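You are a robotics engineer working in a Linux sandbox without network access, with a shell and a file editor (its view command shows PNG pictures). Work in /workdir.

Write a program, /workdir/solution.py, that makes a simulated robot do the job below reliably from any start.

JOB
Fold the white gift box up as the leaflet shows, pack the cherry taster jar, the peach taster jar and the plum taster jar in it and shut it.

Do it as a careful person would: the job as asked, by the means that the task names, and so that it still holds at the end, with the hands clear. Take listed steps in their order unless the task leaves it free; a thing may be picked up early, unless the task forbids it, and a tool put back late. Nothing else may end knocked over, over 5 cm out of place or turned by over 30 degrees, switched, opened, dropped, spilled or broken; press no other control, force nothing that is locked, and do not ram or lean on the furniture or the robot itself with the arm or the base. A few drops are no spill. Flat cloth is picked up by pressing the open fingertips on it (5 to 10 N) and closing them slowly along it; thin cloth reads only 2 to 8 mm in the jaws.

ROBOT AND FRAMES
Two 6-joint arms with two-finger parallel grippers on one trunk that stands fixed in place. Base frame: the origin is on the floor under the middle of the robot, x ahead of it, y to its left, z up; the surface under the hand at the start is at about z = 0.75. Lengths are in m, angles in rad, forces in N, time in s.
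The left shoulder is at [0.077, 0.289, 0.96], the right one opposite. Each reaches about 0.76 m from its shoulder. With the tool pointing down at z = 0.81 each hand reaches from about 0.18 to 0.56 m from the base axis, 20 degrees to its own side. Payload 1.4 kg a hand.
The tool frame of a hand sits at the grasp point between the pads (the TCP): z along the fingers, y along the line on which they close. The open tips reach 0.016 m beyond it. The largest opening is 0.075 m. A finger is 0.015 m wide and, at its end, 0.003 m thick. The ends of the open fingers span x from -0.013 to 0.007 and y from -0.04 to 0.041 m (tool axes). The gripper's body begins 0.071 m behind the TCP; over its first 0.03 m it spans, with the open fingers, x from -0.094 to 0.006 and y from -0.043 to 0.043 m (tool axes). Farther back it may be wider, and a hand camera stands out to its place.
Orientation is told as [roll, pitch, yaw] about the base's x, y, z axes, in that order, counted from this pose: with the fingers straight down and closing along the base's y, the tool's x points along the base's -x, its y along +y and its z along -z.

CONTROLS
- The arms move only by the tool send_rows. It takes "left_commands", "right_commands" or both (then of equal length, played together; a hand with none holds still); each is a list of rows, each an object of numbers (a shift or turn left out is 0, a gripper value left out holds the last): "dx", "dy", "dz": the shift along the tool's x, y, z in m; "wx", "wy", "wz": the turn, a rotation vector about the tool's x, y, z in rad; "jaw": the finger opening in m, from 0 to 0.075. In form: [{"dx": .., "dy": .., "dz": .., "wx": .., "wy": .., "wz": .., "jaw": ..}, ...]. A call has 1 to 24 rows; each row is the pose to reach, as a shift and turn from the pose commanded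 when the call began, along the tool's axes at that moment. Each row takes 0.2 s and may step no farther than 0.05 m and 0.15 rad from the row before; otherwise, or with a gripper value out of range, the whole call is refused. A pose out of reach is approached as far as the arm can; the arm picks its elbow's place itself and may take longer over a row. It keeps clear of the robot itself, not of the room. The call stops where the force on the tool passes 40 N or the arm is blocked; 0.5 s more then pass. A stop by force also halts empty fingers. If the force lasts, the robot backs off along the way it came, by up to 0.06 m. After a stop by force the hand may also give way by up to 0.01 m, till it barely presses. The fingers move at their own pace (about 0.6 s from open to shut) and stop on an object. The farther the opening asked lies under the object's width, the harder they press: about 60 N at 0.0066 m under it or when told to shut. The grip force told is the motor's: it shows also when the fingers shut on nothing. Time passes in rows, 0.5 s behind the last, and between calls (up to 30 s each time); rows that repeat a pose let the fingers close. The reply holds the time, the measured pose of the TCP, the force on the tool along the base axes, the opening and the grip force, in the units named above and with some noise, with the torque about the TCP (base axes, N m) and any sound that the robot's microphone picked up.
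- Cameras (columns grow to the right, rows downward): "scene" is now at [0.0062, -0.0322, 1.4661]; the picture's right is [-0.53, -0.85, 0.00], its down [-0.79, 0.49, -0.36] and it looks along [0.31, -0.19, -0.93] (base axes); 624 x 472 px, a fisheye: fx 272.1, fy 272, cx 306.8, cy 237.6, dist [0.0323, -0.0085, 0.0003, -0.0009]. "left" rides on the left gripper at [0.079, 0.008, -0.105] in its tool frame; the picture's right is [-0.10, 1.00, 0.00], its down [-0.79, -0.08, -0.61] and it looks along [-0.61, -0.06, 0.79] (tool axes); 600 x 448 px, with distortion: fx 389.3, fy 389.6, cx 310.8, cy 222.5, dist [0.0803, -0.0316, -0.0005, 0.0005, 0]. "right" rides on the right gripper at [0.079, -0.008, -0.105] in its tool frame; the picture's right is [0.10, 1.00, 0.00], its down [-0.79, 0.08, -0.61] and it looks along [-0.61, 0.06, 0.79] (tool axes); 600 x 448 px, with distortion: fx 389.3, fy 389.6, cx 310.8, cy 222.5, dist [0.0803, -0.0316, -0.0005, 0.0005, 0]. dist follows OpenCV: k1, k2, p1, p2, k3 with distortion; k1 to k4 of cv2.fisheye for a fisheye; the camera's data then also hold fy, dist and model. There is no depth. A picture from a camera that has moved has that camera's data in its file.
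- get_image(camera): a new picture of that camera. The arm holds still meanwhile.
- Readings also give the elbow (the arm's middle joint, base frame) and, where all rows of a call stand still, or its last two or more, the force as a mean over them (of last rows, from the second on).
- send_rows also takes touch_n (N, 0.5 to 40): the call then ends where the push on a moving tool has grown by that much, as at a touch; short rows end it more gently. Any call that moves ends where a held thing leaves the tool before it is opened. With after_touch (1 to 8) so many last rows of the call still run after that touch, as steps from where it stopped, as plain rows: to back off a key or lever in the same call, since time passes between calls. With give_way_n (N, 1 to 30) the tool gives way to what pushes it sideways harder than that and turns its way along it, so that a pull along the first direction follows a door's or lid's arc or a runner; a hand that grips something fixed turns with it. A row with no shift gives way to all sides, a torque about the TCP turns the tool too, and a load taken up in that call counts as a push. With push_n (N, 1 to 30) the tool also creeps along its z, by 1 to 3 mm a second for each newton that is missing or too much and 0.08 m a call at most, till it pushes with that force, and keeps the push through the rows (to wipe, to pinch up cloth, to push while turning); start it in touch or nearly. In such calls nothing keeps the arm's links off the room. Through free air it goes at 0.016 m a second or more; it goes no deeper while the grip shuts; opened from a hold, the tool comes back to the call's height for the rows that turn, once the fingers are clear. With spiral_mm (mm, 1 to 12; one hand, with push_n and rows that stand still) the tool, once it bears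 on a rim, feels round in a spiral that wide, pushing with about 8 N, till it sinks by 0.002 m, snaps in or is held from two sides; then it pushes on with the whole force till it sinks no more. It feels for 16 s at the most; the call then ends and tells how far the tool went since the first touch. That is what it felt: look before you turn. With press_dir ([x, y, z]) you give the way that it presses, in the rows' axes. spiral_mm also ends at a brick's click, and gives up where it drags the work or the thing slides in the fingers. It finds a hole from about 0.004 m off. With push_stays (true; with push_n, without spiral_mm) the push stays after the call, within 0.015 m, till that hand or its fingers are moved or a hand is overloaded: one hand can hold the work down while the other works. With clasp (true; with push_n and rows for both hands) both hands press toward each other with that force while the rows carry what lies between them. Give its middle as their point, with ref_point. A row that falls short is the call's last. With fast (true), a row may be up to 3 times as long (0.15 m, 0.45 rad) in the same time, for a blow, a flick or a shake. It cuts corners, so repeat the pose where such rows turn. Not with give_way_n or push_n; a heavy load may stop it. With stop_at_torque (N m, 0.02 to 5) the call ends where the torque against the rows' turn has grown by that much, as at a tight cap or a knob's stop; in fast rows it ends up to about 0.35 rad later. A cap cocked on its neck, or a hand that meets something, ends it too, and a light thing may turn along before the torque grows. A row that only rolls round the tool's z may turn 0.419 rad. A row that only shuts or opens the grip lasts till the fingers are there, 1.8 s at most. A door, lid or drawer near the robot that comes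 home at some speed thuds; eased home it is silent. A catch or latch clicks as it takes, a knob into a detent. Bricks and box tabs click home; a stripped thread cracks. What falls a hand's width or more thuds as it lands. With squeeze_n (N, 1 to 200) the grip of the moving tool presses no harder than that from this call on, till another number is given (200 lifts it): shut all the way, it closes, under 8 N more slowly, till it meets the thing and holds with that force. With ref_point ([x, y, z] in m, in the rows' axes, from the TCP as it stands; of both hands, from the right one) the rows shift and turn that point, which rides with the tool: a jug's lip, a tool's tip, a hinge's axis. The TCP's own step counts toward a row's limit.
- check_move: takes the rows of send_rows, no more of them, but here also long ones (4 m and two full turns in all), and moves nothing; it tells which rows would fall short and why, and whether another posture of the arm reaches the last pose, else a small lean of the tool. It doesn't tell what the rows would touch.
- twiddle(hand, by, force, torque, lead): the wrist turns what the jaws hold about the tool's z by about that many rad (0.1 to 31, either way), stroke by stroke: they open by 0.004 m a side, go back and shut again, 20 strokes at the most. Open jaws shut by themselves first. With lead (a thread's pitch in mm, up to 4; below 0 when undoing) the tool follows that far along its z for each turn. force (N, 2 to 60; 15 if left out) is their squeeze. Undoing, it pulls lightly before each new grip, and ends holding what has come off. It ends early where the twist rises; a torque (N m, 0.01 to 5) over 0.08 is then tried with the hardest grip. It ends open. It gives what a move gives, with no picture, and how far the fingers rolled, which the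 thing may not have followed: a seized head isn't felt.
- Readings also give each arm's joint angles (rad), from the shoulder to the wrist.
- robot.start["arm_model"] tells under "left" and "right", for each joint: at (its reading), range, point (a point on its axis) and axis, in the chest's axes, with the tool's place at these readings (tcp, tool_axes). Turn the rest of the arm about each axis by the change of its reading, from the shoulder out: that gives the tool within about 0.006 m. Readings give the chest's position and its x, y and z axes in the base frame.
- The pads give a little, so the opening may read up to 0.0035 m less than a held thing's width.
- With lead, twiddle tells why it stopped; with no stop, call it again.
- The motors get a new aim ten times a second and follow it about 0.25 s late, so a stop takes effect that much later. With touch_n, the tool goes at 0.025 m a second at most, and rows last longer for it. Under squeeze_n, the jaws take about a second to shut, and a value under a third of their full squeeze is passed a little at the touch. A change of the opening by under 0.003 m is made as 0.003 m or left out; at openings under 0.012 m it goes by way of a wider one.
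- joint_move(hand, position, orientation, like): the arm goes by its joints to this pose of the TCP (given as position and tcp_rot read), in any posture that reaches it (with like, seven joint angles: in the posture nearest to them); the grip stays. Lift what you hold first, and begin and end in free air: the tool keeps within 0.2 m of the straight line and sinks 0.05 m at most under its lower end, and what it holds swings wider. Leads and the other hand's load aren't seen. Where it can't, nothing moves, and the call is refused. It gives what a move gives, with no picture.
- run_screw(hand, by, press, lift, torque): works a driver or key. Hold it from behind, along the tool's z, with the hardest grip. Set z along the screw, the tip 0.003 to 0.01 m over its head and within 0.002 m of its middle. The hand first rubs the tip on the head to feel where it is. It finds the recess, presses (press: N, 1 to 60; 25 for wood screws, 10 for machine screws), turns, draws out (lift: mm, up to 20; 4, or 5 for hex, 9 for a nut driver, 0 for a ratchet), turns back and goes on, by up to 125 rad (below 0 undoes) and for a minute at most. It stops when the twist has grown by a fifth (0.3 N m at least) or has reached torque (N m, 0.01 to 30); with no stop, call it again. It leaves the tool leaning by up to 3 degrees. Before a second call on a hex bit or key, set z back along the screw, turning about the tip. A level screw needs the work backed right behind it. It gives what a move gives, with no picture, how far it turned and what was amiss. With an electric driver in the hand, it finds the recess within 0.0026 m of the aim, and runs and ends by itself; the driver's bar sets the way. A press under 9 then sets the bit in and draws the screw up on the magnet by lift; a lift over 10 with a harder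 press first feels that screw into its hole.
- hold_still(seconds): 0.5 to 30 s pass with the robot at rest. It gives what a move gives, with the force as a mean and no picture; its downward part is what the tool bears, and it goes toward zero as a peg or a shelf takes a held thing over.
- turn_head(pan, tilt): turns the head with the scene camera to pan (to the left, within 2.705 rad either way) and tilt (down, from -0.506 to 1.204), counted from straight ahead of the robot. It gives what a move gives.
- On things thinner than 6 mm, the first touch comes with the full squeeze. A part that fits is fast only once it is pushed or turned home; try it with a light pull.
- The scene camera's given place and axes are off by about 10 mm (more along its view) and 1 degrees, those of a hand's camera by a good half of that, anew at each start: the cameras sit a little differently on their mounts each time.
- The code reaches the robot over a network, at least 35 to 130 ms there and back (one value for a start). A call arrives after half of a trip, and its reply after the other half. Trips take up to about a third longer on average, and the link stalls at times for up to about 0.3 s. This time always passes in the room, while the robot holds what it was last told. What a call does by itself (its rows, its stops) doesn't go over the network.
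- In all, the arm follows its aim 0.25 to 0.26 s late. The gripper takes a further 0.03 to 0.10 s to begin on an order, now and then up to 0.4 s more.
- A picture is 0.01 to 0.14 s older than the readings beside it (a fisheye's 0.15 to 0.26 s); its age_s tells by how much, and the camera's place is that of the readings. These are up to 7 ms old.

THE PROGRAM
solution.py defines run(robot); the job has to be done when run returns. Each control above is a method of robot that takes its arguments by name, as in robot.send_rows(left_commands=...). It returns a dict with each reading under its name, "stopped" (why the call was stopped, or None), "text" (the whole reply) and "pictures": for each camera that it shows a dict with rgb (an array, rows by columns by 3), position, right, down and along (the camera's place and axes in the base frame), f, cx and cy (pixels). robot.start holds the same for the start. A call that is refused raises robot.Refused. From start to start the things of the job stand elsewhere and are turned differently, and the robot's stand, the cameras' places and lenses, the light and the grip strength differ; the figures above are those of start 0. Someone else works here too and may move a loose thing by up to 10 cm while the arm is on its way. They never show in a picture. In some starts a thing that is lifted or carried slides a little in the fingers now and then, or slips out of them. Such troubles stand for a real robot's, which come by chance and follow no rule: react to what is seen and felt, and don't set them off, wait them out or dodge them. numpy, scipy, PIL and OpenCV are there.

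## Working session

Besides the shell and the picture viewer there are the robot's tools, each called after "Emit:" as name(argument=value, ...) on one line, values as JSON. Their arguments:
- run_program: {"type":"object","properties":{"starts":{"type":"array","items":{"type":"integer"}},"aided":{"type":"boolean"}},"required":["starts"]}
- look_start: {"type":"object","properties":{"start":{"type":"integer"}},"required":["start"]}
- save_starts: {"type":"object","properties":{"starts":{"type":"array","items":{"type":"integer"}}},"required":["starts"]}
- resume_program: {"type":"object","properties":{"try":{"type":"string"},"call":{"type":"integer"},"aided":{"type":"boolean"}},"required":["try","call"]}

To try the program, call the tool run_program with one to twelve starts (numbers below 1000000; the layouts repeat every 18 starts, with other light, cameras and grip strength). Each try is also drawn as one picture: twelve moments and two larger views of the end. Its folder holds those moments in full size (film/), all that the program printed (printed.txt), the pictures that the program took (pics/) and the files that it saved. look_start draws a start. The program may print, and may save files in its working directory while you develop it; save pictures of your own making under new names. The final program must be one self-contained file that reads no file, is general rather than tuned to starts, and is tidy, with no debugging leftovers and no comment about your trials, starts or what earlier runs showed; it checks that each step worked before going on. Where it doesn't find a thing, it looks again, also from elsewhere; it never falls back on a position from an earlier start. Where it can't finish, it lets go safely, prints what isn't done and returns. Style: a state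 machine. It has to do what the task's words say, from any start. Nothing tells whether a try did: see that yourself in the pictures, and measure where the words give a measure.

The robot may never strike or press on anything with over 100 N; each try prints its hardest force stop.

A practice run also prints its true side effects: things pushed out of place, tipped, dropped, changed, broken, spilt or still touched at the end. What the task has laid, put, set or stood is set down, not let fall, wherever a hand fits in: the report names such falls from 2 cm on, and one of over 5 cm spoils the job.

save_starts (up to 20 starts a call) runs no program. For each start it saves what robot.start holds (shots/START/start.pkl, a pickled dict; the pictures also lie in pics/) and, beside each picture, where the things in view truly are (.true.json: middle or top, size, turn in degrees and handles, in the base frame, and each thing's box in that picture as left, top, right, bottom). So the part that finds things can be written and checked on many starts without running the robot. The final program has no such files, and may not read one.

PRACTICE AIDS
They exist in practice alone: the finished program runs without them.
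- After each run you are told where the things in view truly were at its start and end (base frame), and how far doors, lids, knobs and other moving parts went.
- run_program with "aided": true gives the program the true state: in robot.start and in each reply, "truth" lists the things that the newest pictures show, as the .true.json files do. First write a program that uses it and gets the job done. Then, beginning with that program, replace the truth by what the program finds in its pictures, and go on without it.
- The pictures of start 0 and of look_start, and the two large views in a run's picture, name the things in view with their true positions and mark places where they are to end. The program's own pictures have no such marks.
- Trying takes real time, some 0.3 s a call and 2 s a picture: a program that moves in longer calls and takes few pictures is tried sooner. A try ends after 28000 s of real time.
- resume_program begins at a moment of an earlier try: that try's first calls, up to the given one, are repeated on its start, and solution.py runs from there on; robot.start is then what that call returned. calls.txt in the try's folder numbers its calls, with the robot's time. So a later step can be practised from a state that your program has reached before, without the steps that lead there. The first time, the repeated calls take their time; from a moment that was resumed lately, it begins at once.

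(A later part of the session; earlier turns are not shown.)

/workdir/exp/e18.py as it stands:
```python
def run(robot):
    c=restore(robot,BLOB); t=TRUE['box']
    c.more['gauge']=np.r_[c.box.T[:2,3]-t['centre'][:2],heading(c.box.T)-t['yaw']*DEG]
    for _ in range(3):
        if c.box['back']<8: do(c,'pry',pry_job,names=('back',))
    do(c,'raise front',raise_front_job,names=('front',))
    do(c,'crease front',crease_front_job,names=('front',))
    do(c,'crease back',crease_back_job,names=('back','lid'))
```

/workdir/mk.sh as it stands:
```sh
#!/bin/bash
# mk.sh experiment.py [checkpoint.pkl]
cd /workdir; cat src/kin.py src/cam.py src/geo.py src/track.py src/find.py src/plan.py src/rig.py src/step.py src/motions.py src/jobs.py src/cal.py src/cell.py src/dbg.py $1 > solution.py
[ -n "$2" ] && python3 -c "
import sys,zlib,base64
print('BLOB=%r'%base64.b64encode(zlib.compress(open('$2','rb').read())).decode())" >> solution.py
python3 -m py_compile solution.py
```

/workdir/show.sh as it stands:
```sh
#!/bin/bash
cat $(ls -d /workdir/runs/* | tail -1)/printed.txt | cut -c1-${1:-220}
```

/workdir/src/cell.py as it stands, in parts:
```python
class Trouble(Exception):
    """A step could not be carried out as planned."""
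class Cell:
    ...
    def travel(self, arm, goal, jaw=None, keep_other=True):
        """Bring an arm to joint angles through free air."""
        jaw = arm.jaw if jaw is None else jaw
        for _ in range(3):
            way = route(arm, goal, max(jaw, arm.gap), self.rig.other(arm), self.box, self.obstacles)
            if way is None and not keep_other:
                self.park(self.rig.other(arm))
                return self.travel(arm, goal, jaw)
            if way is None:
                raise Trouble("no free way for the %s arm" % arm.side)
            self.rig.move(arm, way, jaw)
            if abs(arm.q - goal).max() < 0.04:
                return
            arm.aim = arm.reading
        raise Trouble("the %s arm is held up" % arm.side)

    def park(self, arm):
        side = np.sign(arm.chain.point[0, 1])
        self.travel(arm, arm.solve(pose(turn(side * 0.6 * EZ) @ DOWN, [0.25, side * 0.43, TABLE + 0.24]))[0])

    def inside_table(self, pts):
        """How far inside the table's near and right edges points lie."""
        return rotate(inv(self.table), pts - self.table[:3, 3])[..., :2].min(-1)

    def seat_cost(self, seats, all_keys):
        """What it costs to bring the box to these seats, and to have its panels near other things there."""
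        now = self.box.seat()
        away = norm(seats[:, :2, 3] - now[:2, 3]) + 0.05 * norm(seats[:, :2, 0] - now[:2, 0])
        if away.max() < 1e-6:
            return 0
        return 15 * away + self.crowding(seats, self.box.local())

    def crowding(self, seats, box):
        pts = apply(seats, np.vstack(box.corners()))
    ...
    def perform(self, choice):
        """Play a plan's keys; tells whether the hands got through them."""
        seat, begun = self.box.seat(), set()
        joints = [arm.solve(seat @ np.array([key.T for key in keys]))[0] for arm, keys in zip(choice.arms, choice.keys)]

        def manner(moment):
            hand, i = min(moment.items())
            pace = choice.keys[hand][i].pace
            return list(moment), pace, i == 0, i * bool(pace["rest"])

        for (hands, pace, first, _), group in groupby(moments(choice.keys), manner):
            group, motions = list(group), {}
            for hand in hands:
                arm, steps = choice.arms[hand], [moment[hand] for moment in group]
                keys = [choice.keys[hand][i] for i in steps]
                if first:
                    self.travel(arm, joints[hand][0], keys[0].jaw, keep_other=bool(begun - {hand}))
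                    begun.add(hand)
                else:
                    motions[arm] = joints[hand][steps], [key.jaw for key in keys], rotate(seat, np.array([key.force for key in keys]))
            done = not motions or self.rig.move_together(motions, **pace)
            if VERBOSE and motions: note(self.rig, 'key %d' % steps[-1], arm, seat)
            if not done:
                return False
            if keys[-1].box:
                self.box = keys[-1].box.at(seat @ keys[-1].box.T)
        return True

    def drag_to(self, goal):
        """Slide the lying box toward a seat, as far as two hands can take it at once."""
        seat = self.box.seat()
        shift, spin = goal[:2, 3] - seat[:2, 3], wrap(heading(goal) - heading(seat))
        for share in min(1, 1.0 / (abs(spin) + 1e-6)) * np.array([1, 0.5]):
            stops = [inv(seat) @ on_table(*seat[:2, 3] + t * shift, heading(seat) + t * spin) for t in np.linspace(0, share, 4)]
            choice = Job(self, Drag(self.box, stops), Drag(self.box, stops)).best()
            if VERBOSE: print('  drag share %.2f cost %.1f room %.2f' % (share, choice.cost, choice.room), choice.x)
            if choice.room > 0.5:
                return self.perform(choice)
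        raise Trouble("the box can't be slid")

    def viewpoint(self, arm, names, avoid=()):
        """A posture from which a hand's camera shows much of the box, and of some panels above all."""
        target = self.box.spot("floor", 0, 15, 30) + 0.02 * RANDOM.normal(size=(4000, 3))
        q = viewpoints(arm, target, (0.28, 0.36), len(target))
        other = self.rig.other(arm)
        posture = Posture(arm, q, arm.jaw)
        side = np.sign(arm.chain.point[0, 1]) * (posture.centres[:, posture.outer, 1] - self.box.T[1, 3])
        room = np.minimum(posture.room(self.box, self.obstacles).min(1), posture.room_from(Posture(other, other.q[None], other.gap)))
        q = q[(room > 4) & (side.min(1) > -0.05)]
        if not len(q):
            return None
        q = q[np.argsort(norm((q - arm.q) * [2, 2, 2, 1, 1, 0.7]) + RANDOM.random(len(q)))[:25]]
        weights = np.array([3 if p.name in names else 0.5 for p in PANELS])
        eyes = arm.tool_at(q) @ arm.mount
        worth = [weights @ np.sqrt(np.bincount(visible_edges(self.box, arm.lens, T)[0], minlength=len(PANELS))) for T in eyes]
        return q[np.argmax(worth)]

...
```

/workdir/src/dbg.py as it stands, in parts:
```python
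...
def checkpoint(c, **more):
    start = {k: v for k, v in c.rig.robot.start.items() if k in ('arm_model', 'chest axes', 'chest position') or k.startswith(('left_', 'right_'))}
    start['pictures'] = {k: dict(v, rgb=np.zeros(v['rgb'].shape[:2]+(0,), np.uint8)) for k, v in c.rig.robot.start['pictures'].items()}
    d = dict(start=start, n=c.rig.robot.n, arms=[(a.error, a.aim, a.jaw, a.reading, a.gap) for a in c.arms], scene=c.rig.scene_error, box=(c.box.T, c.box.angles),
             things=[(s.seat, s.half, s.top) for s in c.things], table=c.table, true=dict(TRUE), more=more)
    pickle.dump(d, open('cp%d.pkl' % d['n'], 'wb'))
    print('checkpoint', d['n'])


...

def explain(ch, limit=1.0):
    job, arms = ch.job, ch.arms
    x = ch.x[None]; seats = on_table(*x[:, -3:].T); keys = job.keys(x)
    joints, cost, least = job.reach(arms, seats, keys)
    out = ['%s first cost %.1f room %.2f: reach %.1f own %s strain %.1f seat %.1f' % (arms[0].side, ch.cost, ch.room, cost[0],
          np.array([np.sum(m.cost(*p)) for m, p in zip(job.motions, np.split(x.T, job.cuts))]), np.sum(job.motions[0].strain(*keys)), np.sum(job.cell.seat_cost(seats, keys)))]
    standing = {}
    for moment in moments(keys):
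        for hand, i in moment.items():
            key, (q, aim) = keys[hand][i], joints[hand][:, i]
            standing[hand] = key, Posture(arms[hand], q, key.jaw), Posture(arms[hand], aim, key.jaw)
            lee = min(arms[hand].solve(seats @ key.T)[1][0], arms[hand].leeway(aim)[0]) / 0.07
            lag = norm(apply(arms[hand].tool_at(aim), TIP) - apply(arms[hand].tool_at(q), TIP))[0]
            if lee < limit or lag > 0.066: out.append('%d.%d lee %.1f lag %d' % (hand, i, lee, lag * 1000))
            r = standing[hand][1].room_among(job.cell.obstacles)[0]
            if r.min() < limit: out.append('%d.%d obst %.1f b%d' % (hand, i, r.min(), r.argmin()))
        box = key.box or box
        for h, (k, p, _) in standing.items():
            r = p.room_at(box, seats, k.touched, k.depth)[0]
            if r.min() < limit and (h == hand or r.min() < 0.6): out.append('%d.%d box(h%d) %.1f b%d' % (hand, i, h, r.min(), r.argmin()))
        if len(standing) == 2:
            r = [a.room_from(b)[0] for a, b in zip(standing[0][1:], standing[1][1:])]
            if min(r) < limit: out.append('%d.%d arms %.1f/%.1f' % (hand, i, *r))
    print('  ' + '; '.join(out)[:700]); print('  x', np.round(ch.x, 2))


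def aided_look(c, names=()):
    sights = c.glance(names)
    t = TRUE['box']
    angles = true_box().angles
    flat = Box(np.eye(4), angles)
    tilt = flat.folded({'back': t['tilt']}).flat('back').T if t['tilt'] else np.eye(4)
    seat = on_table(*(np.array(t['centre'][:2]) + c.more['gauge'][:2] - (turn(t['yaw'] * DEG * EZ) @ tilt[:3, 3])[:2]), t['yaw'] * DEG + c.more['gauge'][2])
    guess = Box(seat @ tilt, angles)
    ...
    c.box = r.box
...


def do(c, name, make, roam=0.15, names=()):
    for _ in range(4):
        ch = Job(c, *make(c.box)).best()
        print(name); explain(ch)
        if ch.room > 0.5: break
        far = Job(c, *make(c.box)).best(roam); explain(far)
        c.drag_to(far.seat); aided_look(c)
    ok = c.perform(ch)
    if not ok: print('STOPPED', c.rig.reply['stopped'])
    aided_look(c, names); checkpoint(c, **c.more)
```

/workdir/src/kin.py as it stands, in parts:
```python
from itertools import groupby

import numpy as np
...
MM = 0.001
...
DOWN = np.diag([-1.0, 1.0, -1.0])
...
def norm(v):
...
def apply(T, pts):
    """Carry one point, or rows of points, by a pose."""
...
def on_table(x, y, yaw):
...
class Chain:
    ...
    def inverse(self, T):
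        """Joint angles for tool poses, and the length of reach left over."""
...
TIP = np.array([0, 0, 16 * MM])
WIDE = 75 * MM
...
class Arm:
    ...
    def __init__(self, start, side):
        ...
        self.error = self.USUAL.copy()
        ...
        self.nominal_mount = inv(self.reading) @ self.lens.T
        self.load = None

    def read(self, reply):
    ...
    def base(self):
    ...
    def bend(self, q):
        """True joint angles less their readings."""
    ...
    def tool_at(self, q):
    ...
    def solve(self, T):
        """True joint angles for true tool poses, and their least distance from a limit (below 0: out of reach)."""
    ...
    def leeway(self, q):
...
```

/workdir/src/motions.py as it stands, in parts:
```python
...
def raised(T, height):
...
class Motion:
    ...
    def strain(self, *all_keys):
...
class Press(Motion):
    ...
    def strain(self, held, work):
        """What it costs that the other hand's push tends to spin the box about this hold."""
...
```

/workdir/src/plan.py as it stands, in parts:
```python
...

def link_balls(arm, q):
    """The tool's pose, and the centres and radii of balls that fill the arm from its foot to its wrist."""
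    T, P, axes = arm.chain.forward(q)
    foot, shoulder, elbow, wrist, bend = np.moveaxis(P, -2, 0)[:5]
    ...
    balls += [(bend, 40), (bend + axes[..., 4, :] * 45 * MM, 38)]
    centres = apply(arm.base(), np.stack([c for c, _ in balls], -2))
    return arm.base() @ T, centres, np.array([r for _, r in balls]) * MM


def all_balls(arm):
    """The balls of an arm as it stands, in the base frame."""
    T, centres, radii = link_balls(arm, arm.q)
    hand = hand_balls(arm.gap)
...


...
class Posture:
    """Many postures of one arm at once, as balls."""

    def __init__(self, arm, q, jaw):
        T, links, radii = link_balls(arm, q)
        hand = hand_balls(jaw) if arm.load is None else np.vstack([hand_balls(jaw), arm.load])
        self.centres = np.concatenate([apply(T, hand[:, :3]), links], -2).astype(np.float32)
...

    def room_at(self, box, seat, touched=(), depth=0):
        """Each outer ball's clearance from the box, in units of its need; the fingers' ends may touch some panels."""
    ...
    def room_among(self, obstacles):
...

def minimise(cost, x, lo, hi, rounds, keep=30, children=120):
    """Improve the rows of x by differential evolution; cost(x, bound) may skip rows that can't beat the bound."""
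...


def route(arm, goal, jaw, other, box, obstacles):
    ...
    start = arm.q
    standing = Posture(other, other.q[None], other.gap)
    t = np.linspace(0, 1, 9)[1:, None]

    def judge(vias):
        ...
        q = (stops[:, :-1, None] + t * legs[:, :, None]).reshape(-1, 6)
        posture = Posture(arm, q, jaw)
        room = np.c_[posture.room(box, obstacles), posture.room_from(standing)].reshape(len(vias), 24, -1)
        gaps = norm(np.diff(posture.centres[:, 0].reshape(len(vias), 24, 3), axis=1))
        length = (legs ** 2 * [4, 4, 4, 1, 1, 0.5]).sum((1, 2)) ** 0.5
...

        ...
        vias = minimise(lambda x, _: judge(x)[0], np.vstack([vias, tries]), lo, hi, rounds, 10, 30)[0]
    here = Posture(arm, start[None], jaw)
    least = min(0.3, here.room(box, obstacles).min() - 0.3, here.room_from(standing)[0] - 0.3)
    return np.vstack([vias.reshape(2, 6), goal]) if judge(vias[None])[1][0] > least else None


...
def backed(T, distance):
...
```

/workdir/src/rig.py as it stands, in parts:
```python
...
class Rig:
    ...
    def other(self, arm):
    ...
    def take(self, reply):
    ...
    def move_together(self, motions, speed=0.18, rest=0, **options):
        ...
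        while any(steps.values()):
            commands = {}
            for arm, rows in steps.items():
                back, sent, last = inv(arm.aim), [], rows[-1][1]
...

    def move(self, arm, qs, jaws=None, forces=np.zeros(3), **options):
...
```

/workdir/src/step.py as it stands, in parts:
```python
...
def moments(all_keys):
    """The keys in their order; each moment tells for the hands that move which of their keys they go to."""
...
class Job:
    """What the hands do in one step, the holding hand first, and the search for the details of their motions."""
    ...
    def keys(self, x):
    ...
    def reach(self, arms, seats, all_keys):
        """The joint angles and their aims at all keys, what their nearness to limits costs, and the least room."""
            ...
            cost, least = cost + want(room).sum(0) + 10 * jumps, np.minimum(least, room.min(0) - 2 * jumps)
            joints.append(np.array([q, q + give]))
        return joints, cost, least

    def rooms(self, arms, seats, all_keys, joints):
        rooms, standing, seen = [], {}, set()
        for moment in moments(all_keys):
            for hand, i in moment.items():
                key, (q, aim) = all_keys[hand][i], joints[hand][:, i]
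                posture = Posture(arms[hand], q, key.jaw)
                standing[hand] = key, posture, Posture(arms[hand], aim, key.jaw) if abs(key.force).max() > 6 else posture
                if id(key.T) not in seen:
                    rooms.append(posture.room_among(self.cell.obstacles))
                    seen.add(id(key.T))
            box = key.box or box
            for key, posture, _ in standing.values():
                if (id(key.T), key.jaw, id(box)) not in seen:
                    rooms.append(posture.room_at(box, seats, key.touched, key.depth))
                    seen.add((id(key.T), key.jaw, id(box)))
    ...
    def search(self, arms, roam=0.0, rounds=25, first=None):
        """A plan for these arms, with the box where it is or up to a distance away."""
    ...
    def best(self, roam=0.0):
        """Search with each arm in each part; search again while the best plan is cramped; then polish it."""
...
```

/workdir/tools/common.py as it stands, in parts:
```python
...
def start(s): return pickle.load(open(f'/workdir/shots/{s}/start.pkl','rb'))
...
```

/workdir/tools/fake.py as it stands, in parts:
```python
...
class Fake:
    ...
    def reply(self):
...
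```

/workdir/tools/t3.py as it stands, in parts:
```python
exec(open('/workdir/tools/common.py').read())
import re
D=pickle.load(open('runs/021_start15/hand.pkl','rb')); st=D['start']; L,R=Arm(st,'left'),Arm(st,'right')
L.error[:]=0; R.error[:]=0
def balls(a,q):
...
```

```bash
cd /workdir && ls view pics | head -60; ./show.sh 260 | head -70
```

```text
pics:

view:
a.png
b.png
cal_obs.pkl
mounts.pkl
scenes0.png
scenes1.png
scenes2.png
pry
  left first cost 1.2 room 0.81: reach 0.8 own [0.065 0.167] strain 0.1 seat 0.0; 0.2 lee 8.2 lag 67; 1.3 lee 6.6 lag 68; 1.4 lee 6.0 lag 72
  x [38.23 66.64 -0.01 -0.18 -3.88 40.95  0.07 -0.91  0.38  0.17 -1.13]
117 key 1 l 38,69,10 F 1,0,-1 g0 |  (389 171 y-64 t0) 
119 key 2 l 35,65,-3 F 1,-1,-18 g0 |  (389 171 y-64 t0) 
126 key 1 r 41,-111,1 F 0,0,-2 g39 |  (389 171 y-64 t0) 
130 key 7 r 41,-75,60 F -1,2,14 g40 | F=8 B=18 (391 173 y-64 t18) right hand out of reach, approached as far as the arm can: row 20 (row 20: the arm would meet the other arm; short by 0.008 m and 0.017 rad)
132 key 8 r 40,-82,81 F 0,-6,15 g39 |  (389 171 y-64 t1) 
134 key 4 l 37,70,38 F -1,0,3 g0 |  (388 171 y-64 t1) 
look 64:  box(0.380 0.168 0.751 y-65 t1) share 0.95 off [ 0.1 -0.1 -0.1 -0.1  0.4  0.2]
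checkpoint 64
pry
  left first cost 1.3 room 0.74: reach 1.0 own [0.085 0.073] strain 0.1 seat 0.0; 0.2 lee 4.8 lag 66; 1.3 lee 6.5 lag 68; 1.4 lee 5.9 lag 73
  x [30.92 71.46 -0.04 -0.2   2.67 33.47  0.05 -0.81  0.38  0.17 -1.13]
151 key 1 l 31,75,11 F 0,0,-2 g0 |  (388 171 y-64 t1) 
153 key 2 l 26,71,-3 F 1,-1,-17 g0 |  (388 171 y-64 t1) 
157 key 1 r 35,-111,1 F 0,0,-2 g39 |  (388 171 y-64 t0) 
162 key 7 r 35,-71,66 F 0,3,11 g40 | F=7 B=21 (392 173 y-64 t21) right hand out of reach, approached as far as the arm can: row 21 (row 21: the arm would meet the other arm; short by 0.01 m and 0.035 rad)
164 key 8 r 35,-83,84 F 0,-4,14 g39 |  (388 171 y-64 t2) 
165 key 4 l 31,77,38 F -1,0,2 g0 | B=3 (388 171 y-64 t3) 
look 78: B=2 box(0.380 0.167 0.753 y-65 t2) share 0.95 off [ 0.2 -0.5 -0.4 -0.2 -0.4 -0. ]
checkpoint 78
pry
  left first cost 1.1 room 0.79: reach 0.8 own [0.111 0.11 ] strain 0.0 seat 0.0; 0.2 lee 6.5 lag 66; 1.3 lee 6.6 lag 68; 1.4 lee 6.0 lag 72
  x [35.74 61.15  0.   -0.24 -3.72 37.2   0.06 -0.99  0.38  0.17 -1.13]
182 key 1 l 35,65,11 F 1,0,-2 g0 | B=3 (388 171 y-64 t3) 
184 key 2 l 32,61,-3 F 1,-1,-18 g0 | B=3 (388 171 y-64 t3) 
188 key 1 r 37,-109,2 F 0,0,-2 g39 |  (388 171 y-64 t1) 
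193 key 7 r 35,-70,68 F 0,2,11 g40 | F=7 B=22 lO=3 rO=3 (392 173 y-65 t22) right hand out of reach, approached as far as the arm can: row 20 (row 20: the arm would meet the other arm; short by 0.007 m and 0.017 rad)
194 key 8 r 36,-81,85 F 0,-5,14 g39 | B=3 (388 171 y-64 t3) 
196 key 4 l 34,68,39 F 0,0,1 g0 | B=4 (388 171 y-64 t4) 
look 92: B=3 box(0.380 0.169 0.753 y-65 t3) share 0.95 off [ 0.3 -0.5 -0.2 -0.6  1.  -0.1]
checkpoint 92
raise front
  left first cost 97.1 room -0.90: reach 0.0 own [0.1   0.028] strain 0.0 seat 0.0; 1.2 box(h1) -0.9 b0; 0.0 box(h1) -0.9 b0; 0.1 box(h1) -0.9 b0
  x [  71.65   14.39    0.13   -0.18    0.64   74.77 -101.98   -0.01   -0.08    4.     67.62 -102.     -0.04    0.22    3.95    0.38    0.17   -1.13]
  left first cost 97.7 room -0.89: reach 0.0 own [0.351 0.062] strain 0.0 seat 0.2; 1.2 box(h1) -0.9 b22; 0.0 box(h1) -0.9 b22; 0.1 box(h1) -0.9 b22
  x [  51.74   -5.16   -0.02   -0.42    2.73   52.69 -102.92   -0.03   -0.05    3.19   56.52  -92.04   -0.42    0.16    3.28    0.37    0.18   -1.12]
  drag share 1.00 cost 0.1 room 1.85 [ 0.2   -0.032 -0.029  0.087  1.925 -0.004  0.069  2.013 -0.194  0.032 -0.011 -0.066  2.389 -0.124 -0.127  2.315  0.38   0.169 -1.131]
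240 key 1 l -198,35,2 F 0,0,-3 g0 |  (388 171 y-64 t0) 
241 key 4 l -202,34,2 F -2,0,-4 g0 |  (388 173 y-64 t0) 
242 key 5 l -203,33,3 F -1,0,-1 g0 |  (388 173 y-64 t0) 
244 key 7 l -199,33,56 F 0,0,1 g0 |  (388 173 y-64 t4) 
look 103: B=4 box(0.379 0.170 0.754 y-65 t4) share 0.96 off [ 0.  -0.1 -0.3 -1.3 -0.2  0.6]
raise front
  left first cost 85.1 room -0.76: reach 0.0 own [0.183 0.127] strain 0.0 seat 0.0; 1.2 box(h1) -0.8 b25; 0.0 box(h1) -0.8 b25; 0.1 box(h1) -0.8 b25
  x [  39.67    5.66    0.06   -0.3     0.37   40.82 -105.     -0.16    0.31    2.06   41.26  -99.76   -0.54    0.39    2.58    0.38    0.17   -1.13]
  left first cost 86.2 room -0.74: reach 0.0 own [0.169 0.1  ] strain 0.0 seat 0.2; 1.2 box(h1) -0.7 b25; 0.0 box(h1) -0.7 b25; 0.1 box(h1) -0.7 b25
  x [ -22.39   13.96    0.18   -0.23    0.73  -24.54 -104.91   -0.36    0.09    2.69  -21.53  -94.13   -0.4     0.6     2.42    0.39    0.16   -1.04]
  drag share 1.00 cost 0.0 room 1.91 [-0.13   0.026 -0.021 -0.003  0.491 -0.032 -0.063  0.44   0.069 -0.087 -0.027  0.032 -3.343  0.02   0.008 -3.36   0.379  0.169 -1.132]
287 key 1 r 68,-95,1 F 0,1,-7 g0 | B=4 (388 173 y-64 t0) 
288 key 4 r 79,-87,1 F 2,2,-7 g0 | B=4 (392 169 y-63 t0) 
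289 key 5 r 79,-84,3 F 1,1,-5 g0 | B=4 (392 169 y-63 t0) 
290 key 7 r 84,-77,55 F 1,0,0 g0 | B=4 (392 170 y-63 t4) 
look 114: B=4 box(0.384 0.166 0.754 y-63 t4) share 0.94 off [-0.2  0.1  0.6 -0.5 -0.4  0.3]
raise front
  left first cost 81.2 room -0.75: reach 0.0 own [0.277 0.144] strain 0.1 seat 0.0; 1.2 box(h1) -0.8 b25; 0.0 box(h1) -0.8 b25; 0.1 box(h1) -0.8 b25
  x [  28.32    7.63   -0.22   -0.3     2.43   19.47 -105.     -0.13    0.21    2.02   18.72  -94.77   -0.53    0.48    2.51    0.38    0.17   -1.1 ]
  left first cost 81.1 room -0.74: reach 0.0 own [0.108 0.054] strain 0.0 seat 0.1; 1.2 box(h1) -0.7 b25; 0.0 box(h1) -0.7 b25; 0.1 box(h1) -0.7 b25; 1.3 arms 2.1/0.1; 1.4 arms 2.4/0.7; 1.5 arms 1.9/0.8; 1.6 arms 1.9/0.8
  x [   6.93    2.15   -0.01   -0.23    0.26    6.21 -104.76   -0.31   -0.04   -3.27    5.4   -99.46   -0.21    0.36   -3.19    0.38    0.16   -1.02]
  drag share 1.00 cost 0.1 room 1.72 [-0.111  0.018 -0.058  0.155  1.264  0.034 -0.093  1.319  0.123 -0.084 -0.095  0.096  1.472 -0.078 -0.014  1.648  0.384  0.166 -1.099]
331 key 1 r 128,-92,2 F -1,1,-7 g0 | B=4 (392 169 y-63 t0) 
332 key 4 r 130,-89,1 F 0,2,-6 g0 | B=4 (392 169 y-62 t0) 
333 key 5 r 130,-89,2 F 0,2,-4 g0 | B=4 (392 169 y-62 t0) 
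334 key 7 r 130,-77,55 F 1,0,1 g0 | B=4 (392 170 y-62 t4) 
look 125: B=4 box(0.384 0.166 0.755 y-63 t4) share 0.96 off [-0.   0.3 -0.1 -0.3 -0.4  0.9]
raise front
  left first cost 81.0 room -0.73: reach 0.0 own [0.066 0.042] strain 0.0 seat 0.0; 1.2 box(h1) -0.7 b3; 0.0 box(h1) -0.7 b3; 0.1 box(h1) -0.7 b3; 1.5 arms 1.8/0.8; 1.6 arms 1.8/0.8
  x [ -22.1     7.95   -0.09   -0.16    2.6   -23.6  -102.96   -0.29    0.06    2.73  -24.67  -98.07   -0.17    0.4     2.65    0.38    0.17   -1.09]
  left first cost 81.3 room -0.72: reach 0.0 own [0.094 0.152] strain 0.1 seat 0.1; 1.2 box(h1) -0.7 b25; 0.0 box(h1) -0.7 b25; 0.1 box(h1) -0.7 b25; 1.3 arms 1.5/0.7; 1.5 arms 2.7/0.6; 1.6 arms 2.7/0.6
```

View /workdir/runs/024_start2/film.png

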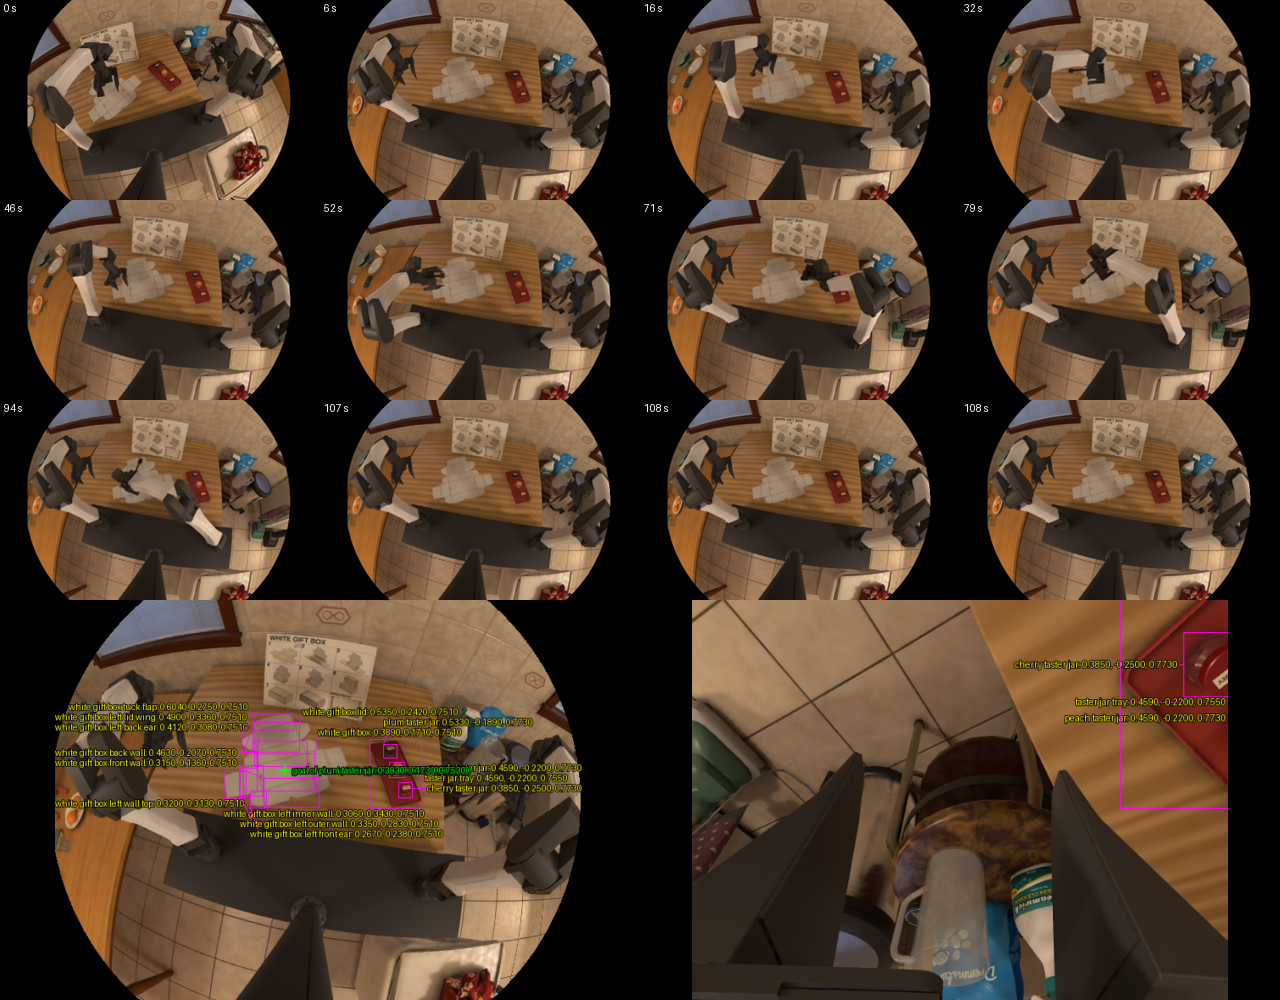

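```bash
cd /workdir && grep -n "joint_move" -r src/rig0.py old exp | head -5; grep -h -i -o "[a-z ]*out of reach[^|]*" runs/*/printed.txt | cut -c1-200 | sort | uniq -c | sort -rn | head -8; grep -h -o -i "STOPPED.*" runs/*/printed.txt | cut -c1-160 | sort | uniq -c | head; sed -n 60,66p runs/028_start2/calls.txt | cut -c1-200
```

```text
src/rig0.py:39:        r = self.robot.joint_move(hand=h.side, position=[float(v) for v in T[:3, 3]],
old/src1/rig0.py:39:        r = self.robot.joint_move(hand=h.side, position=[float(v) for v in T[:3, 3]],
exp/e12.py:8:        rig.take(robot.joint_move(hand=a.side,position=[float(v) for v in T[:3,3]],orientation=[float(v) for v in Rotation.from_matrix(T[:3,:3]@DOWN).as_euler('xyz')])); a.aim=T
exp/e1.py:5:            robot.joint_move(hand=hand,position=list(T[:3,3]),orientation=list(to_rpy(T[:3,:3])));return True
      1  right hand out of reach, approached as far as the arm can: row 3 (row 3: the arm would meet the robot's body; short by 0.006 m and 0.0 rad)
      1  right hand out of reach, approached as far as the arm can: row 21 (row 21: the arm would meet the other arm; short by 0.01 m and 0.035 rad)
      1  right hand out of reach, approached as far as the arm can: row 20 (row 20: the arm would meet the other arm; short by 0.008 m and 0.017 rad)
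      1  right hand out of reach, approached as far as the arm can: row 20 (row 20: the arm would meet the other arm; short by 0.007 m and 0.017 rad)
      1  right hand out of reach, approached as far as the arm can: row 2 (row 2: the arm would meet the other arm; short by 0.017 m and 0.0 rad)
      1  right hand out of reach, approached as far as the arm can: row 2 (row 2: the arm would meet the other arm; short by 0.011 m and 0.035 rad)
      1  left hand out of reach, approached as far as the arm can: row 7 (row 7: the arm would meet the robot's body; short by 0.01 m and 0.0 rad)
      1  left hand out of reach, approached as far as the arm can: row 2 (row 2: the arm would meet the other arm; short by 0.007 m and 0.0 rad) the left upper arm leant on something, up to 6 N
      2 stopped in row 10 (left hand): the force on the tool changed by as much as was asked; the commanded pose now lies on the row's line, as far along as the tool go
      1 stopped in row 2 (right hand): the force on the tool changed by as much as was asked; the commanded pose now lies on the row's line, as far along as the tool go
      1 stopped in row 20 (right hand): the arm was blocked (hand on something outside); the commanded pose is now the measured one
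      1 stopped in row 3 (right hand): the force on the tool changed by as much as was asked; the commanded pose now lies on the row's line, as far along as the tool go
      1 stopped in row 5 (left hand): the force on the tool passed its limit at 44 N (the readings are from after the stop); the commanded pose is now the measured one
      1 stopped in row 8 (right hand): the arm was blocked (hand on something outside); the commanded pose is now the measured one
      8 stopped', 'text', 'clock', 'left_position', 'left_tcp_rot', 'left_ft_force', 'left_ft_torque', 'left_finger_gap', 'left_finger_force', 'left_joint angles', 'lef
      2 stopped', 'text', 'clock', 'left_position', 'left_tcp_rot', 'left_ft_force', 'left_mean force', 'left_ft_torque', 'left_finger_gap', 'left_finger_force', 'left_
      1 stopped', 'text', 'left hand would fall short', 'truth', 'pictures'] []
      1 stopped', 'text', 'taken', 'truth', 'pictures'] ['scene']
60 138.5 s send_rows
61 141.0 s send_rows
62 141.1 s get_image
63 141.2 s get_image
64 141.4 s get_image
65 150.4 s send_rows
66 151.4 s send_rows
```

```bash
cd /workdir && python3 - <<'E'
import re
def sub(f,a,b,n=1):
    s=open(f).read(); assert s.count(a)>=1,(f,a); open(f,'w').write(s.replace(a,b) if n==0 else s.replace(a,b,n))
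sub('src/kin.py','from itertools import groupby\n','import re\nfrom itertools import groupby\n')
sub('src/kin.py','        self.load = None\n','        self.load, self.astray = None, False\n')
sub('src/plan.py','''def link_balls(arm, q):
    """The tool's pose, and the centres and radii of balls that fill the arm from its foot to its wrist."""
''','''def link_balls(arm, q, base):
    """The tool's pose, and the centres and radii of balls that fill the arm from its foot to its wrist."""
''')
sub('src/plan.py','''    centres = apply(arm.base(), np.stack([c for c, _ in balls], -2))
    return arm.base() @ T, centres''','''    centres = apply(base, np.stack([c for c, _ in balls], -2))
    return base @ T, centres''')
sub('src/plan.py','link_balls(arm, arm.q)','link_balls(arm, arm.q, arm.base())')
sub('src/plan.py','''    """Many postures of one arm at once, as balls."""

    def __init__(self, arm, q, jaw):
        T, links, radii = link_balls(arm, q)
''','''    """Many postures of one arm at once, as balls: its true ones, or those that the robot is told."""

    def __init__(self, arm, q, jaw, told=False):
        T, links, radii = link_balls(arm, q, np.eye(4) if told else arm.base())
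''')
sub('src/plan.py','''def minimise(''','''class Pair:
    """The true and the told postures of an arm; both must keep clear of the other arm's."""

    def __init__(self, arm, q, jaw, give=0):
        self.true, self.told = Posture(arm, q, jaw), Posture(arm, q - arm.bend(q) + give, jaw, told=True)

    def room_from(self, other):
        return np.minimum(self.true.room_from(other.true), self.told.room_from(other.told))


def standing(arm):
    return Pair(arm, arm.q[None], arm.gap, arm.chain.inverse(arm.aim)[0] - arm.chain.inverse(arm.reading)[0])


def minimise(''')
sub('src/plan.py','''    standing = Posture(other, other.q[None], other.gap)
''','''    beside = standing(other)
''')
sub('src/plan.py','''        posture = Posture(arm, q, jaw)
        room = np.c_[posture.room(box, obstacles), posture.room_from(standing)].reshape(len(vias), 24, -1)
        gaps = norm(np.diff(posture.centres[:, 0]''','''        pair = Pair(arm, q, jaw)
        room = np.c_[pair.true.room(box, obstacles), pair.room_from(beside)].reshape(len(vias), 24, -1)
        gaps = norm(np.diff(pair.true.centres[:, 0]''')
sub('src/plan.py','''    here = Posture(arm, start[None], jaw)
    least = min(0.3, here.room(box, obstacles).min() - 0.3, here.room_from(standing)[0] - 0.3)''','''    here = Pair(arm, start[None], jaw)
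    least = min(0.3, here.true.room(box, obstacles).min() - 0.3, here.room_from(beside)[0] - 0.3)''')
sub('src/step.py','joints.append(np.array([q, q + give]))','joints.append(np.array([q, give]))')
sub('src/step.py','''        rooms, standing, seen = [], {}, set()''','''        rooms, hands, seen = [], {}, set()''')
sub('src/step.py','''                key, (q, aim) = all_keys[hand][i], joints[hand][:, i]
                posture = Posture(arms[hand], q, key.jaw)
                standing[hand] = key, posture, Posture(arms[hand], aim, key.jaw) if abs(key.force).max() > 6 else posture
                if id(key.T) not in seen:
                    rooms.append(posture.room_among(self.cell.obstacles))''','''                key, (q, give) = all_keys[hand][i], joints[hand][:, i]
                hands[hand] = key, Pair(arms[hand], q, key.jaw, give)
                if id(key.T) not in seen:
                    rooms.append(hands[hand][1].true.room_among(self.cell.obstacles))''')
sub('src/step.py','''            for key, posture, _ in standing.values():''','''            for key, pair in hands.values():''')
sub('src/step.py','rooms.append(posture.room_at(','rooms.append(pair.true.room_at(')
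sub('src/step.py','''            if len(standing) == 2:
                pairs = dict.fromkeys(zip(standing[0][1:], standing[1][1:]))
                rooms += [np.min([a.room_from(b) for a, b in pairs], 0)[:, None]] * 2''','''            if len(hands) == 2:
                rooms += [hands[0][1].room_from(hands[1][1])[:, None]] * 2''')
sub('src/cell.py','''        posture = Posture(arm, q, arm.jaw)
        side = np.sign(arm.chain.point[0, 1]) * (posture.centres[:, posture.outer, 1] - self.box.T[1, 3])
        room = np.minimum(posture.room(self.box, self.obstacles).min(1), posture.room_from(Posture(other, other.q[None], other.gap)))''','''        pair = Pair(arm, q, arm.jaw)
        side = np.sign(arm.chain.point[0, 1]) * (pair.true.centres[:, pair.true.outer, 1] - self.box.T[1, 3])
        room = np.minimum(pair.true.room(self.box, self.obstacles).min(1), pair.room_from(standing(other)))''')
sub('src/cell.py','''        jaw = arm.jaw if jaw is None else jaw
        for _ in range(3):
''','''        jaw = arm.jaw if jaw is None else jaw
        for _ in range(3):
            self.rig.settle(arm)
''')
sub('src/cell.py','''                return
            arm.aim = arm.reading
''','''                return
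            arm.astray = True
''')
sub('src/cell.py','''            if not done:
                return False
''','''            if not done:
                self.withdraw([choice.arms[hand] for hand in sorted(begun, reverse=True)])
                return False
''')
sub('src/cell.py','''    def drag_to(''','''    def withdraw(self, arms):
        """Stop pushing, let go, and draw the hands back along their fingers."""
        for arm in arms:
            T = arm.tool
            q = arm.solve(np.array([T, T, raised(backed(T, 50 * MM), 10 * MM)]))[0]
            self.rig.move(arm, q, [arm.jaw] + [min(arm.gap + 16 * MM, WIDE) * (arm.gap > 1.5 * MM)] * 2, speed=0.08)

    def drag_to(''')
sub('src/rig.py','''            commands = {}
            for arm, rows in steps.items():''','''            commands, before = {}, {}
            for arm, rows in steps.items():
                before[arm] = [arm.aim] + [T for T, _ in rows]''')
sub('src/rig.py','''                    arm.aim = arm.reading
                return False
        return True
''','''                    arm.aim = arm.reading
                return False
            short = re.search(r"out of reach.*?row (\\d+)", self.reply["text"])
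            if short:
                for arm in motions:
                    arm.aim, arm.astray = before[arm][int(short[1]) - 1], True
                return False
        return True

    def settle(self, arm):
        """In free air, tell an arm its pose anew if a row has fallen short."""
        if arm.astray:
            T, angles = arm.reading, self.reply[arm.side + "_joint angles"]
            turned = Rotation.from_matrix(T[:3, :3] @ DOWN).as_euler("xyz")
            try:
                self.take(self.robot.joint_move(hand=arm.side, position=T[:3, 3].tolist(), orientation=turned.tolist(), like=list(angles)))
                arm.aim, arm.astray = T, False
            except self.robot.Refused:
                pass
''')
s=open('src/dbg.py').read()
s=s[:s.index('def explain')]+'''def explain(ch, limit=0.8):
    job, arms = ch.job, ch.arms
    x = ch.x[None]; seats = on_table(*x[:, -3:].T); keys = job.keys(x)
    joints, cost, least = job.reach(arms, seats, keys)
    out = ['%s cost %.1f room %.2f: reach %.1f own %s strain %.1f seat %.1f' % (arms[0].side[0], ch.cost, ch.room, cost[0],
          np.array([np.sum(m.cost(*p)) for m, p in zip(job.motions, np.split(x.T, job.cuts))]).round(1), np.sum(job.motions[0].strain(*keys)), np.sum(job.cell.seat_cost(seats, keys)))]
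    hands = {}
    for moment in moments(keys):
        for hand, i in moment.items():
            key, (q, give) = keys[hand][i], joints[hand][:, i]
            aim = q + give
            hands[hand] = key, Pair(arms[hand], q, key.jaw, give)
            lee = min(arms[hand].solve(seats @ key.T)[1][0], arms[hand].leeway(aim)[0]) / 0.07
            lag = norm(apply(arms[hand].tool_at(aim), TIP) - apply(arms[hand].tool_at(q), TIP))[0]
            if lee < limit or lag > 0.072: out.append('%d.%d lee %.1f lag %d' % (hand, i, lee, lag * 1000))
            r = hands[hand][1].true.room_among(job.cell.obstacles)[0]
            if r.min() < limit: out.append('%d.%d obst %.1f b%d' % (hand, i, r.min(), r.argmin()))
        box = key.box or box
        for h, (k, p) in hands.items():
            r = p.true.room_at(box, seats, k.touched, k.depth)[0]
            if r.min() < limit and (h == hand or r.min() < 0.6): out.append('%d.%d box(h%d) %.1f b%d' % (hand, i, h, r.min(), r.argmin()))
        if len(hands) == 2:
            a, b = hands[0][1], hands[1][1]
            r = a.true.room_from(b.true)[0], a.told.room_from(b.told)[0]
            if min(r) < limit: out.append('%d.%d arms %.1f/%.1f' % (hand, i, *r))
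    print('  ' + '; '.join(out)[:400]); print('  x', ' '.join('%.2f' % v if abs(v) < 10 else '%d' % v for v in ch.x))


'''+s[s.index('def aided_look'):s.index('def do(')]+'''def do(c, name, make, roam=0.15, names=()):
    for _ in range(3):
        ch = Job(c, *make(c.box)).best()
        print(name); explain(ch)
        if ch.room > 0.5: break
        far = Job(c, *make(c.box)).best(roam); explain(far)
        if far.room < 0.5: raise Trouble('no plan')
        c.drag_to(far.seat); aided_look(c)
    ok = c.perform(ch)
    if not ok: print('STOPPED')
    aided_look(c, names); checkpoint(c, **c.more)
'''
s=s.replace("    print('checkpoint', d['n'])\n","")
open('src/dbg.py','w').write(s)
E
./mk.sh exp/e18.py runs/024_start2/cp50.pkl && python3 tools/t7.py
```

```text
B pry 0 5.1s
  l cost 1.9 room 0.76: reach 1.1 own [0.2 0.1] strain 0.1 seat 0.0; 1.4 lee 5.9 lag 73
  x 31 74 0.02 -0.31 -3.63 35 0.06 -1.00 0.38 0.17 -1.13
F sweep 0 16.1s
  l cost 1.7 room 1.11: reach 0.0 own [0.3 0.1] strain 0.0 seat 0.0
  x 60 -4.31 -0.02 -0.38 -0.03 68 -105 -0.59 0.67 3.23 57 -98 -0.22 0.76 3.08 0.38 0.17 -1.13
F crease 0 7.7s
  l cost 0.1 room 1.58: reach 0.0 own [0. 0.] strain 0.0 seat 0.0
  x -3.17 35 0.04 -0.14 0.55 -0.93 -104 -0.35 0.27 3.40 -9.09 -93 -0.21 0.46 3.58 0.38 0.17 -1.13
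B sweep 0 27.9s
  r cost 42.7 room 0.94: reach 0.5 own [0.3 0.2] strain 39.7 seat 0.0
  x 180 -40 -0.37 -0.00 -3.88 -123 174 0.98 -0.21 1.19 -6.80 100 0.79 -0.63 0.63 0.38 0.17 -1.13
```

Emit:
resume_program(try="024_start2", call=50, aided=true)

```text
start 2: the program ran to its end; ended at 324 s after 83 calls; force stops 0; side effects: none; picture: runs/029_start2/film.png
truly, at the start (base frame, m): white gift box middle [0.389, 0.171, 0.751], turned -64.0 degrees; cherry taster jar middle [0.385, -0.25, 0.773], turned -68.0 degrees; white gift box inside top [0.393, 0.173, 0.753], turned -64.0 degrees; peach taster jar middle [0.459, -0.22, 0.773], turned -68.0 degrees; plum taster jar middle [0.533, -0.189, 0.773], turned -68.0 degrees; white gift box front wall middle [0.315, 0.136, 0.751], turned to 0.0 degrees (shut 90.0, open 0.0); white gift box right front ear middle [0.365, 0.035, 0.751], turned to -0.0 degrees (shut 90.0, open 0.0); white gift box left front ear middle [0.267, 0.238, 0.751], turned to -0.0 degrees (shut 90.0, open 0.0); white gift box right outer wall middle [0.443, 0.06, 0.751], turned to -0.0 degrees (shut 90.0, open 0.0); white gift box left outer wall middle [0.335, 0.283, 0.751], turned to -0.0 degrees (shut 90.0, open 0.0); white gift box back wall middle [0.463, 0.207, 0.751], turned to -0.0 degrees (shut 90.0, open 0.0); white gift box right wall top middle [0.458, 0.029, 0.751], turned to -0.0 degrees (shut 90.0, open 0.0); white gift box left wall top middle [0.32, 0.313, 0.751], turned to -0.0 degrees (shut 90.0, open 0.0); white gift box right back ear middle [0.51, 0.105, 0.751], turned to 0.0 degrees (shut 90.0, open 0.0); white gift box right inner wall middle [0.472, 0.0, 0.751], turned to -0.0 degrees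 (shut 90.0, open 0.0); white gift box left back ear middle [0.412, 0.308, 0.751], turned to 0.0 degrees (shut 90.0, open 0.0)
truly, at the end (base frame, m): white gift box middle [0.389, 0.172, 0.752], turned -64.0 degrees; cherry taster jar middle [0.385, -0.25, 0.773], turned -68.0 degrees; white gift box inside top [0.392, 0.173, 0.754], turned -64.0 degrees; peach taster jar middle [0.459, -0.22, 0.773], turned -68.0 degrees; plum taster jar middle [0.533, -0.189, 0.773], turned -68.0 degrees; white gift box right wall top middle [0.457, 0.029, 0.752], turned to -0.2 degrees (shut 90.0, open 0.0); white gift box right outer wall middle [0.443, 0.06, 0.752], turned to 0.0 degrees (shut 90.0, open 0.0); white gift box right inner wall middle [0.472, 0.0, 0.752], turned to 0.2 degrees (shut 90.0, open 0.0); white gift box right front ear middle [0.365, 0.035, 0.753], turned to 0.0 degrees (shut 90.0, open 0.0); white gift box left wall top middle [0.32, 0.314, 0.752], turned to -0.0 degrees (shut 90.0, open 0.0); white gift box left outer wall middle [0.335, 0.283, 0.752], turned to 0.1 degrees (shut 90.0, open 0.0); white gift box right back ear middle [0.51, 0.105, 0.752], turned to 0.1 degrees (shut 90.0, open 0.0); white gift box left back ear middle [0.413, 0.308, 0.752], turned to 0.0 degrees (shut 90.0, open 0.0); white gift box left inner wall middle [0.306, 0.344, 0.752], turned to -0.0 degrees (shut 90.0, open 0.0); white gift box left front ear middle [0.267, 0.238, 0.753], turned to 0.0 degrees (shut 90.0, open 0.0); white gift box left lid wing middle [0.49, 0.336, 0.752], turned to 0.0 degrees (shut 90.0, open 0.0)
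truly, parts that move: white gift box front wall turns from 90 (shut) to 0 (open) degrees: 0 at the start, -0.2 to 7.3 on the way, 0.3 at the end; white gift box right front ear turns from 90 (shut) to 0 (open) degrees: -0 at the start, -0 to -0 on the way, 0 at the end; white gift box left front ear turns from 90 (shut) to 0 (open) degrees: -0 at the start, -0 to -0 on the way, 0 at the end; white gift box right outer wall turns from 90 (shut) to 0 (open) degrees: -0 at the start, -0.1 to 1.5 on the way, 0 at the end; white gift box left outer wall turns from 90 (shut) to 0 (open) degrees: -0 at the start, -0 to 0.2 on the way, 0.1 at the end; white gift box back wall turns from 90 (shut) to 0 (open) degrees: -0 at the start, -0 to 16 on the way, 0.8 at the end; white gift box right wall top turns from 90 (shut) to 0 (open) degrees: -0 at the start, -0.2 to -0 on the way, -0.2 at the end; white gift box left wall top turns from 90 (shut) to 0 (open) degrees: -0 at the start, -0 to -0 on the way, -0 at the end
2 -0.  -0.2 -0.4  0.7]
pry
  l cost 2.3 room 0.73: reach 1.6 own [0.3 0.1] strain 0.3 seat 0.0; 1.4 lee 5.6 lag 73
  x 24 95 0.31 -0.21 0.91 29 0.04 -0.35 0.38 0.17 -1.13
191 key 1 l 26,98,10 F 0,0,-1 g0 |  (389 172 y-64 t0) 
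193 key 2 l 21,94,-4 F 1,-1,-18 g0 |  (389 172 y-64 t0) 
199 key 1 r 31,-111,1 F 0,0,-2 g40 |  (389 172 y-64 t0) 
204 key 7 r 31,-77,54 F 0,6,3 g41 | F=6 B=16 (391 173 y-64 t16) right hand out of reach, approached as far as the arm can: row 20 (row 20: the arm would meet the other arm; short by 0.011 m and 0.017 rad)
STOPPED
look 92:  box(0.380 0.169 0.751 y-65 t0) share 0.95 off [ 0.1  0.1 -0.  -0.9 -0.2  0.7]
raise front
  l cost 0.6 room 1.36: reach 0.0 own [0.2 0. ] strain 0.1 seat 0.0
  x -42 -3.05 0.19 -0.22 1.55 -33 -102 -0.54 0.07 1.35 -43 -100 -0.69 0.40 1.26 0.38 0.17 -1.13
227 key 2 r -32,-102,8 F -1,0,-1 g0 |  (389 172 y-64 t0) 
231 key 1 l -41,-2,10 F 0,0,-1 g0 |  (389 172 y-64 t0) 
232 key 3 r -38,-66,37 F 1,0,1 g0 |  (389 172 y-64 t0) 
234 key 5 r -38,-24,58 F 1,0,0 g0 |  (389 172 y-64 t0) 
236 key 6 r -38,-25,58 F 1,0,1 g0 |  (389 172 y-64 t0) 
237 key 8 r 2,-74,101 F 1,-1,1 g0 |  (389 172 y-64 t0) 
239 key 4 l -50,3,41 F 0,0,1 g0 |  (389 172 y-64 t0) 
look 106:  box(0.380 0.169 0.750 y-65 t0) share 0.95 off [-0.2  0.3 -0.1 -0.9 -0.   0.5]
crease front
  l cost 0.1 room 1.55: reach 0.0 own [0.  0.1] strain 0.0 seat 0.0
  x -48 42 0.05 -0.14 0.22 -47 -98 -0.15 0.18 -3.36 -45 -93 -0.16 0.63 -3.32 0.38 0.17 -1.13
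256 key 1 l -48,44,11 F 0,0,-1 g0 |  (389 172 y-64 t0) 
257 key 2 l -48,44,-1 F 1,1,-14 g0 |  (389 172 y-64 t0) 
264 key 7 r -38,-22,4 F -1,3,-5 g0 |  (389 172 y-64 t0) 
266 key 8 r -36,-22,2 F -1,3,-9 g0 |  (389 172 y-64 t0) 
268 key 10 r -33,-54,70 F 0,-1,1 g0 |  (389 172 y-64 t0) 
270 key 4 l -51,46,41 F 0,0,1 g0 |  (389 172 y-64 t1) 
look 119:  box(0.380 0.169 0.751 y-65 t1) share 0.94 off [ 0.1 -0.2 -0.  -1.1 -0.1  0.2]
crease back
  r cost 16.9 room 0.79: reach 0.7 own [0.2 3.1] strain 11.3 seat 0.0
  x 183 -39 -0.35 0.03 -3.91 67 245 0.11 0.57 -0.02 -31 101 0.23 -0.61 2.94 0.38 0.17 -1.13
296 key 1 r 185,-37,15 F -1,0,-2 g0 |  (389 172 y-64 t1) 
299 key 2 r 189,-43,0 F -1,0,-17 g0 |  (389 172 y-64 t0) 
313 key 7 l -35,3,7 F 0,0,0 g0 |  (389 172 y-64 t0) 
315 key 8 l -37,5,2 F 0,0,-8 g0 |  (389 172 y-64 t0) 
316 key 10 l -47,43,72 F -1,0,1 g0 |  (389 172 y-64 t0) 
318 key 4 r 196,-41,37 F 0,0,2 g0 |  (389 172 y-64 t1) 
look 133:  box(0.380 0.170 0.751 y-65 t1) share 0.94 off [ 0.1 -0.1 -0.1 -1.1  0.8  0.1]
```

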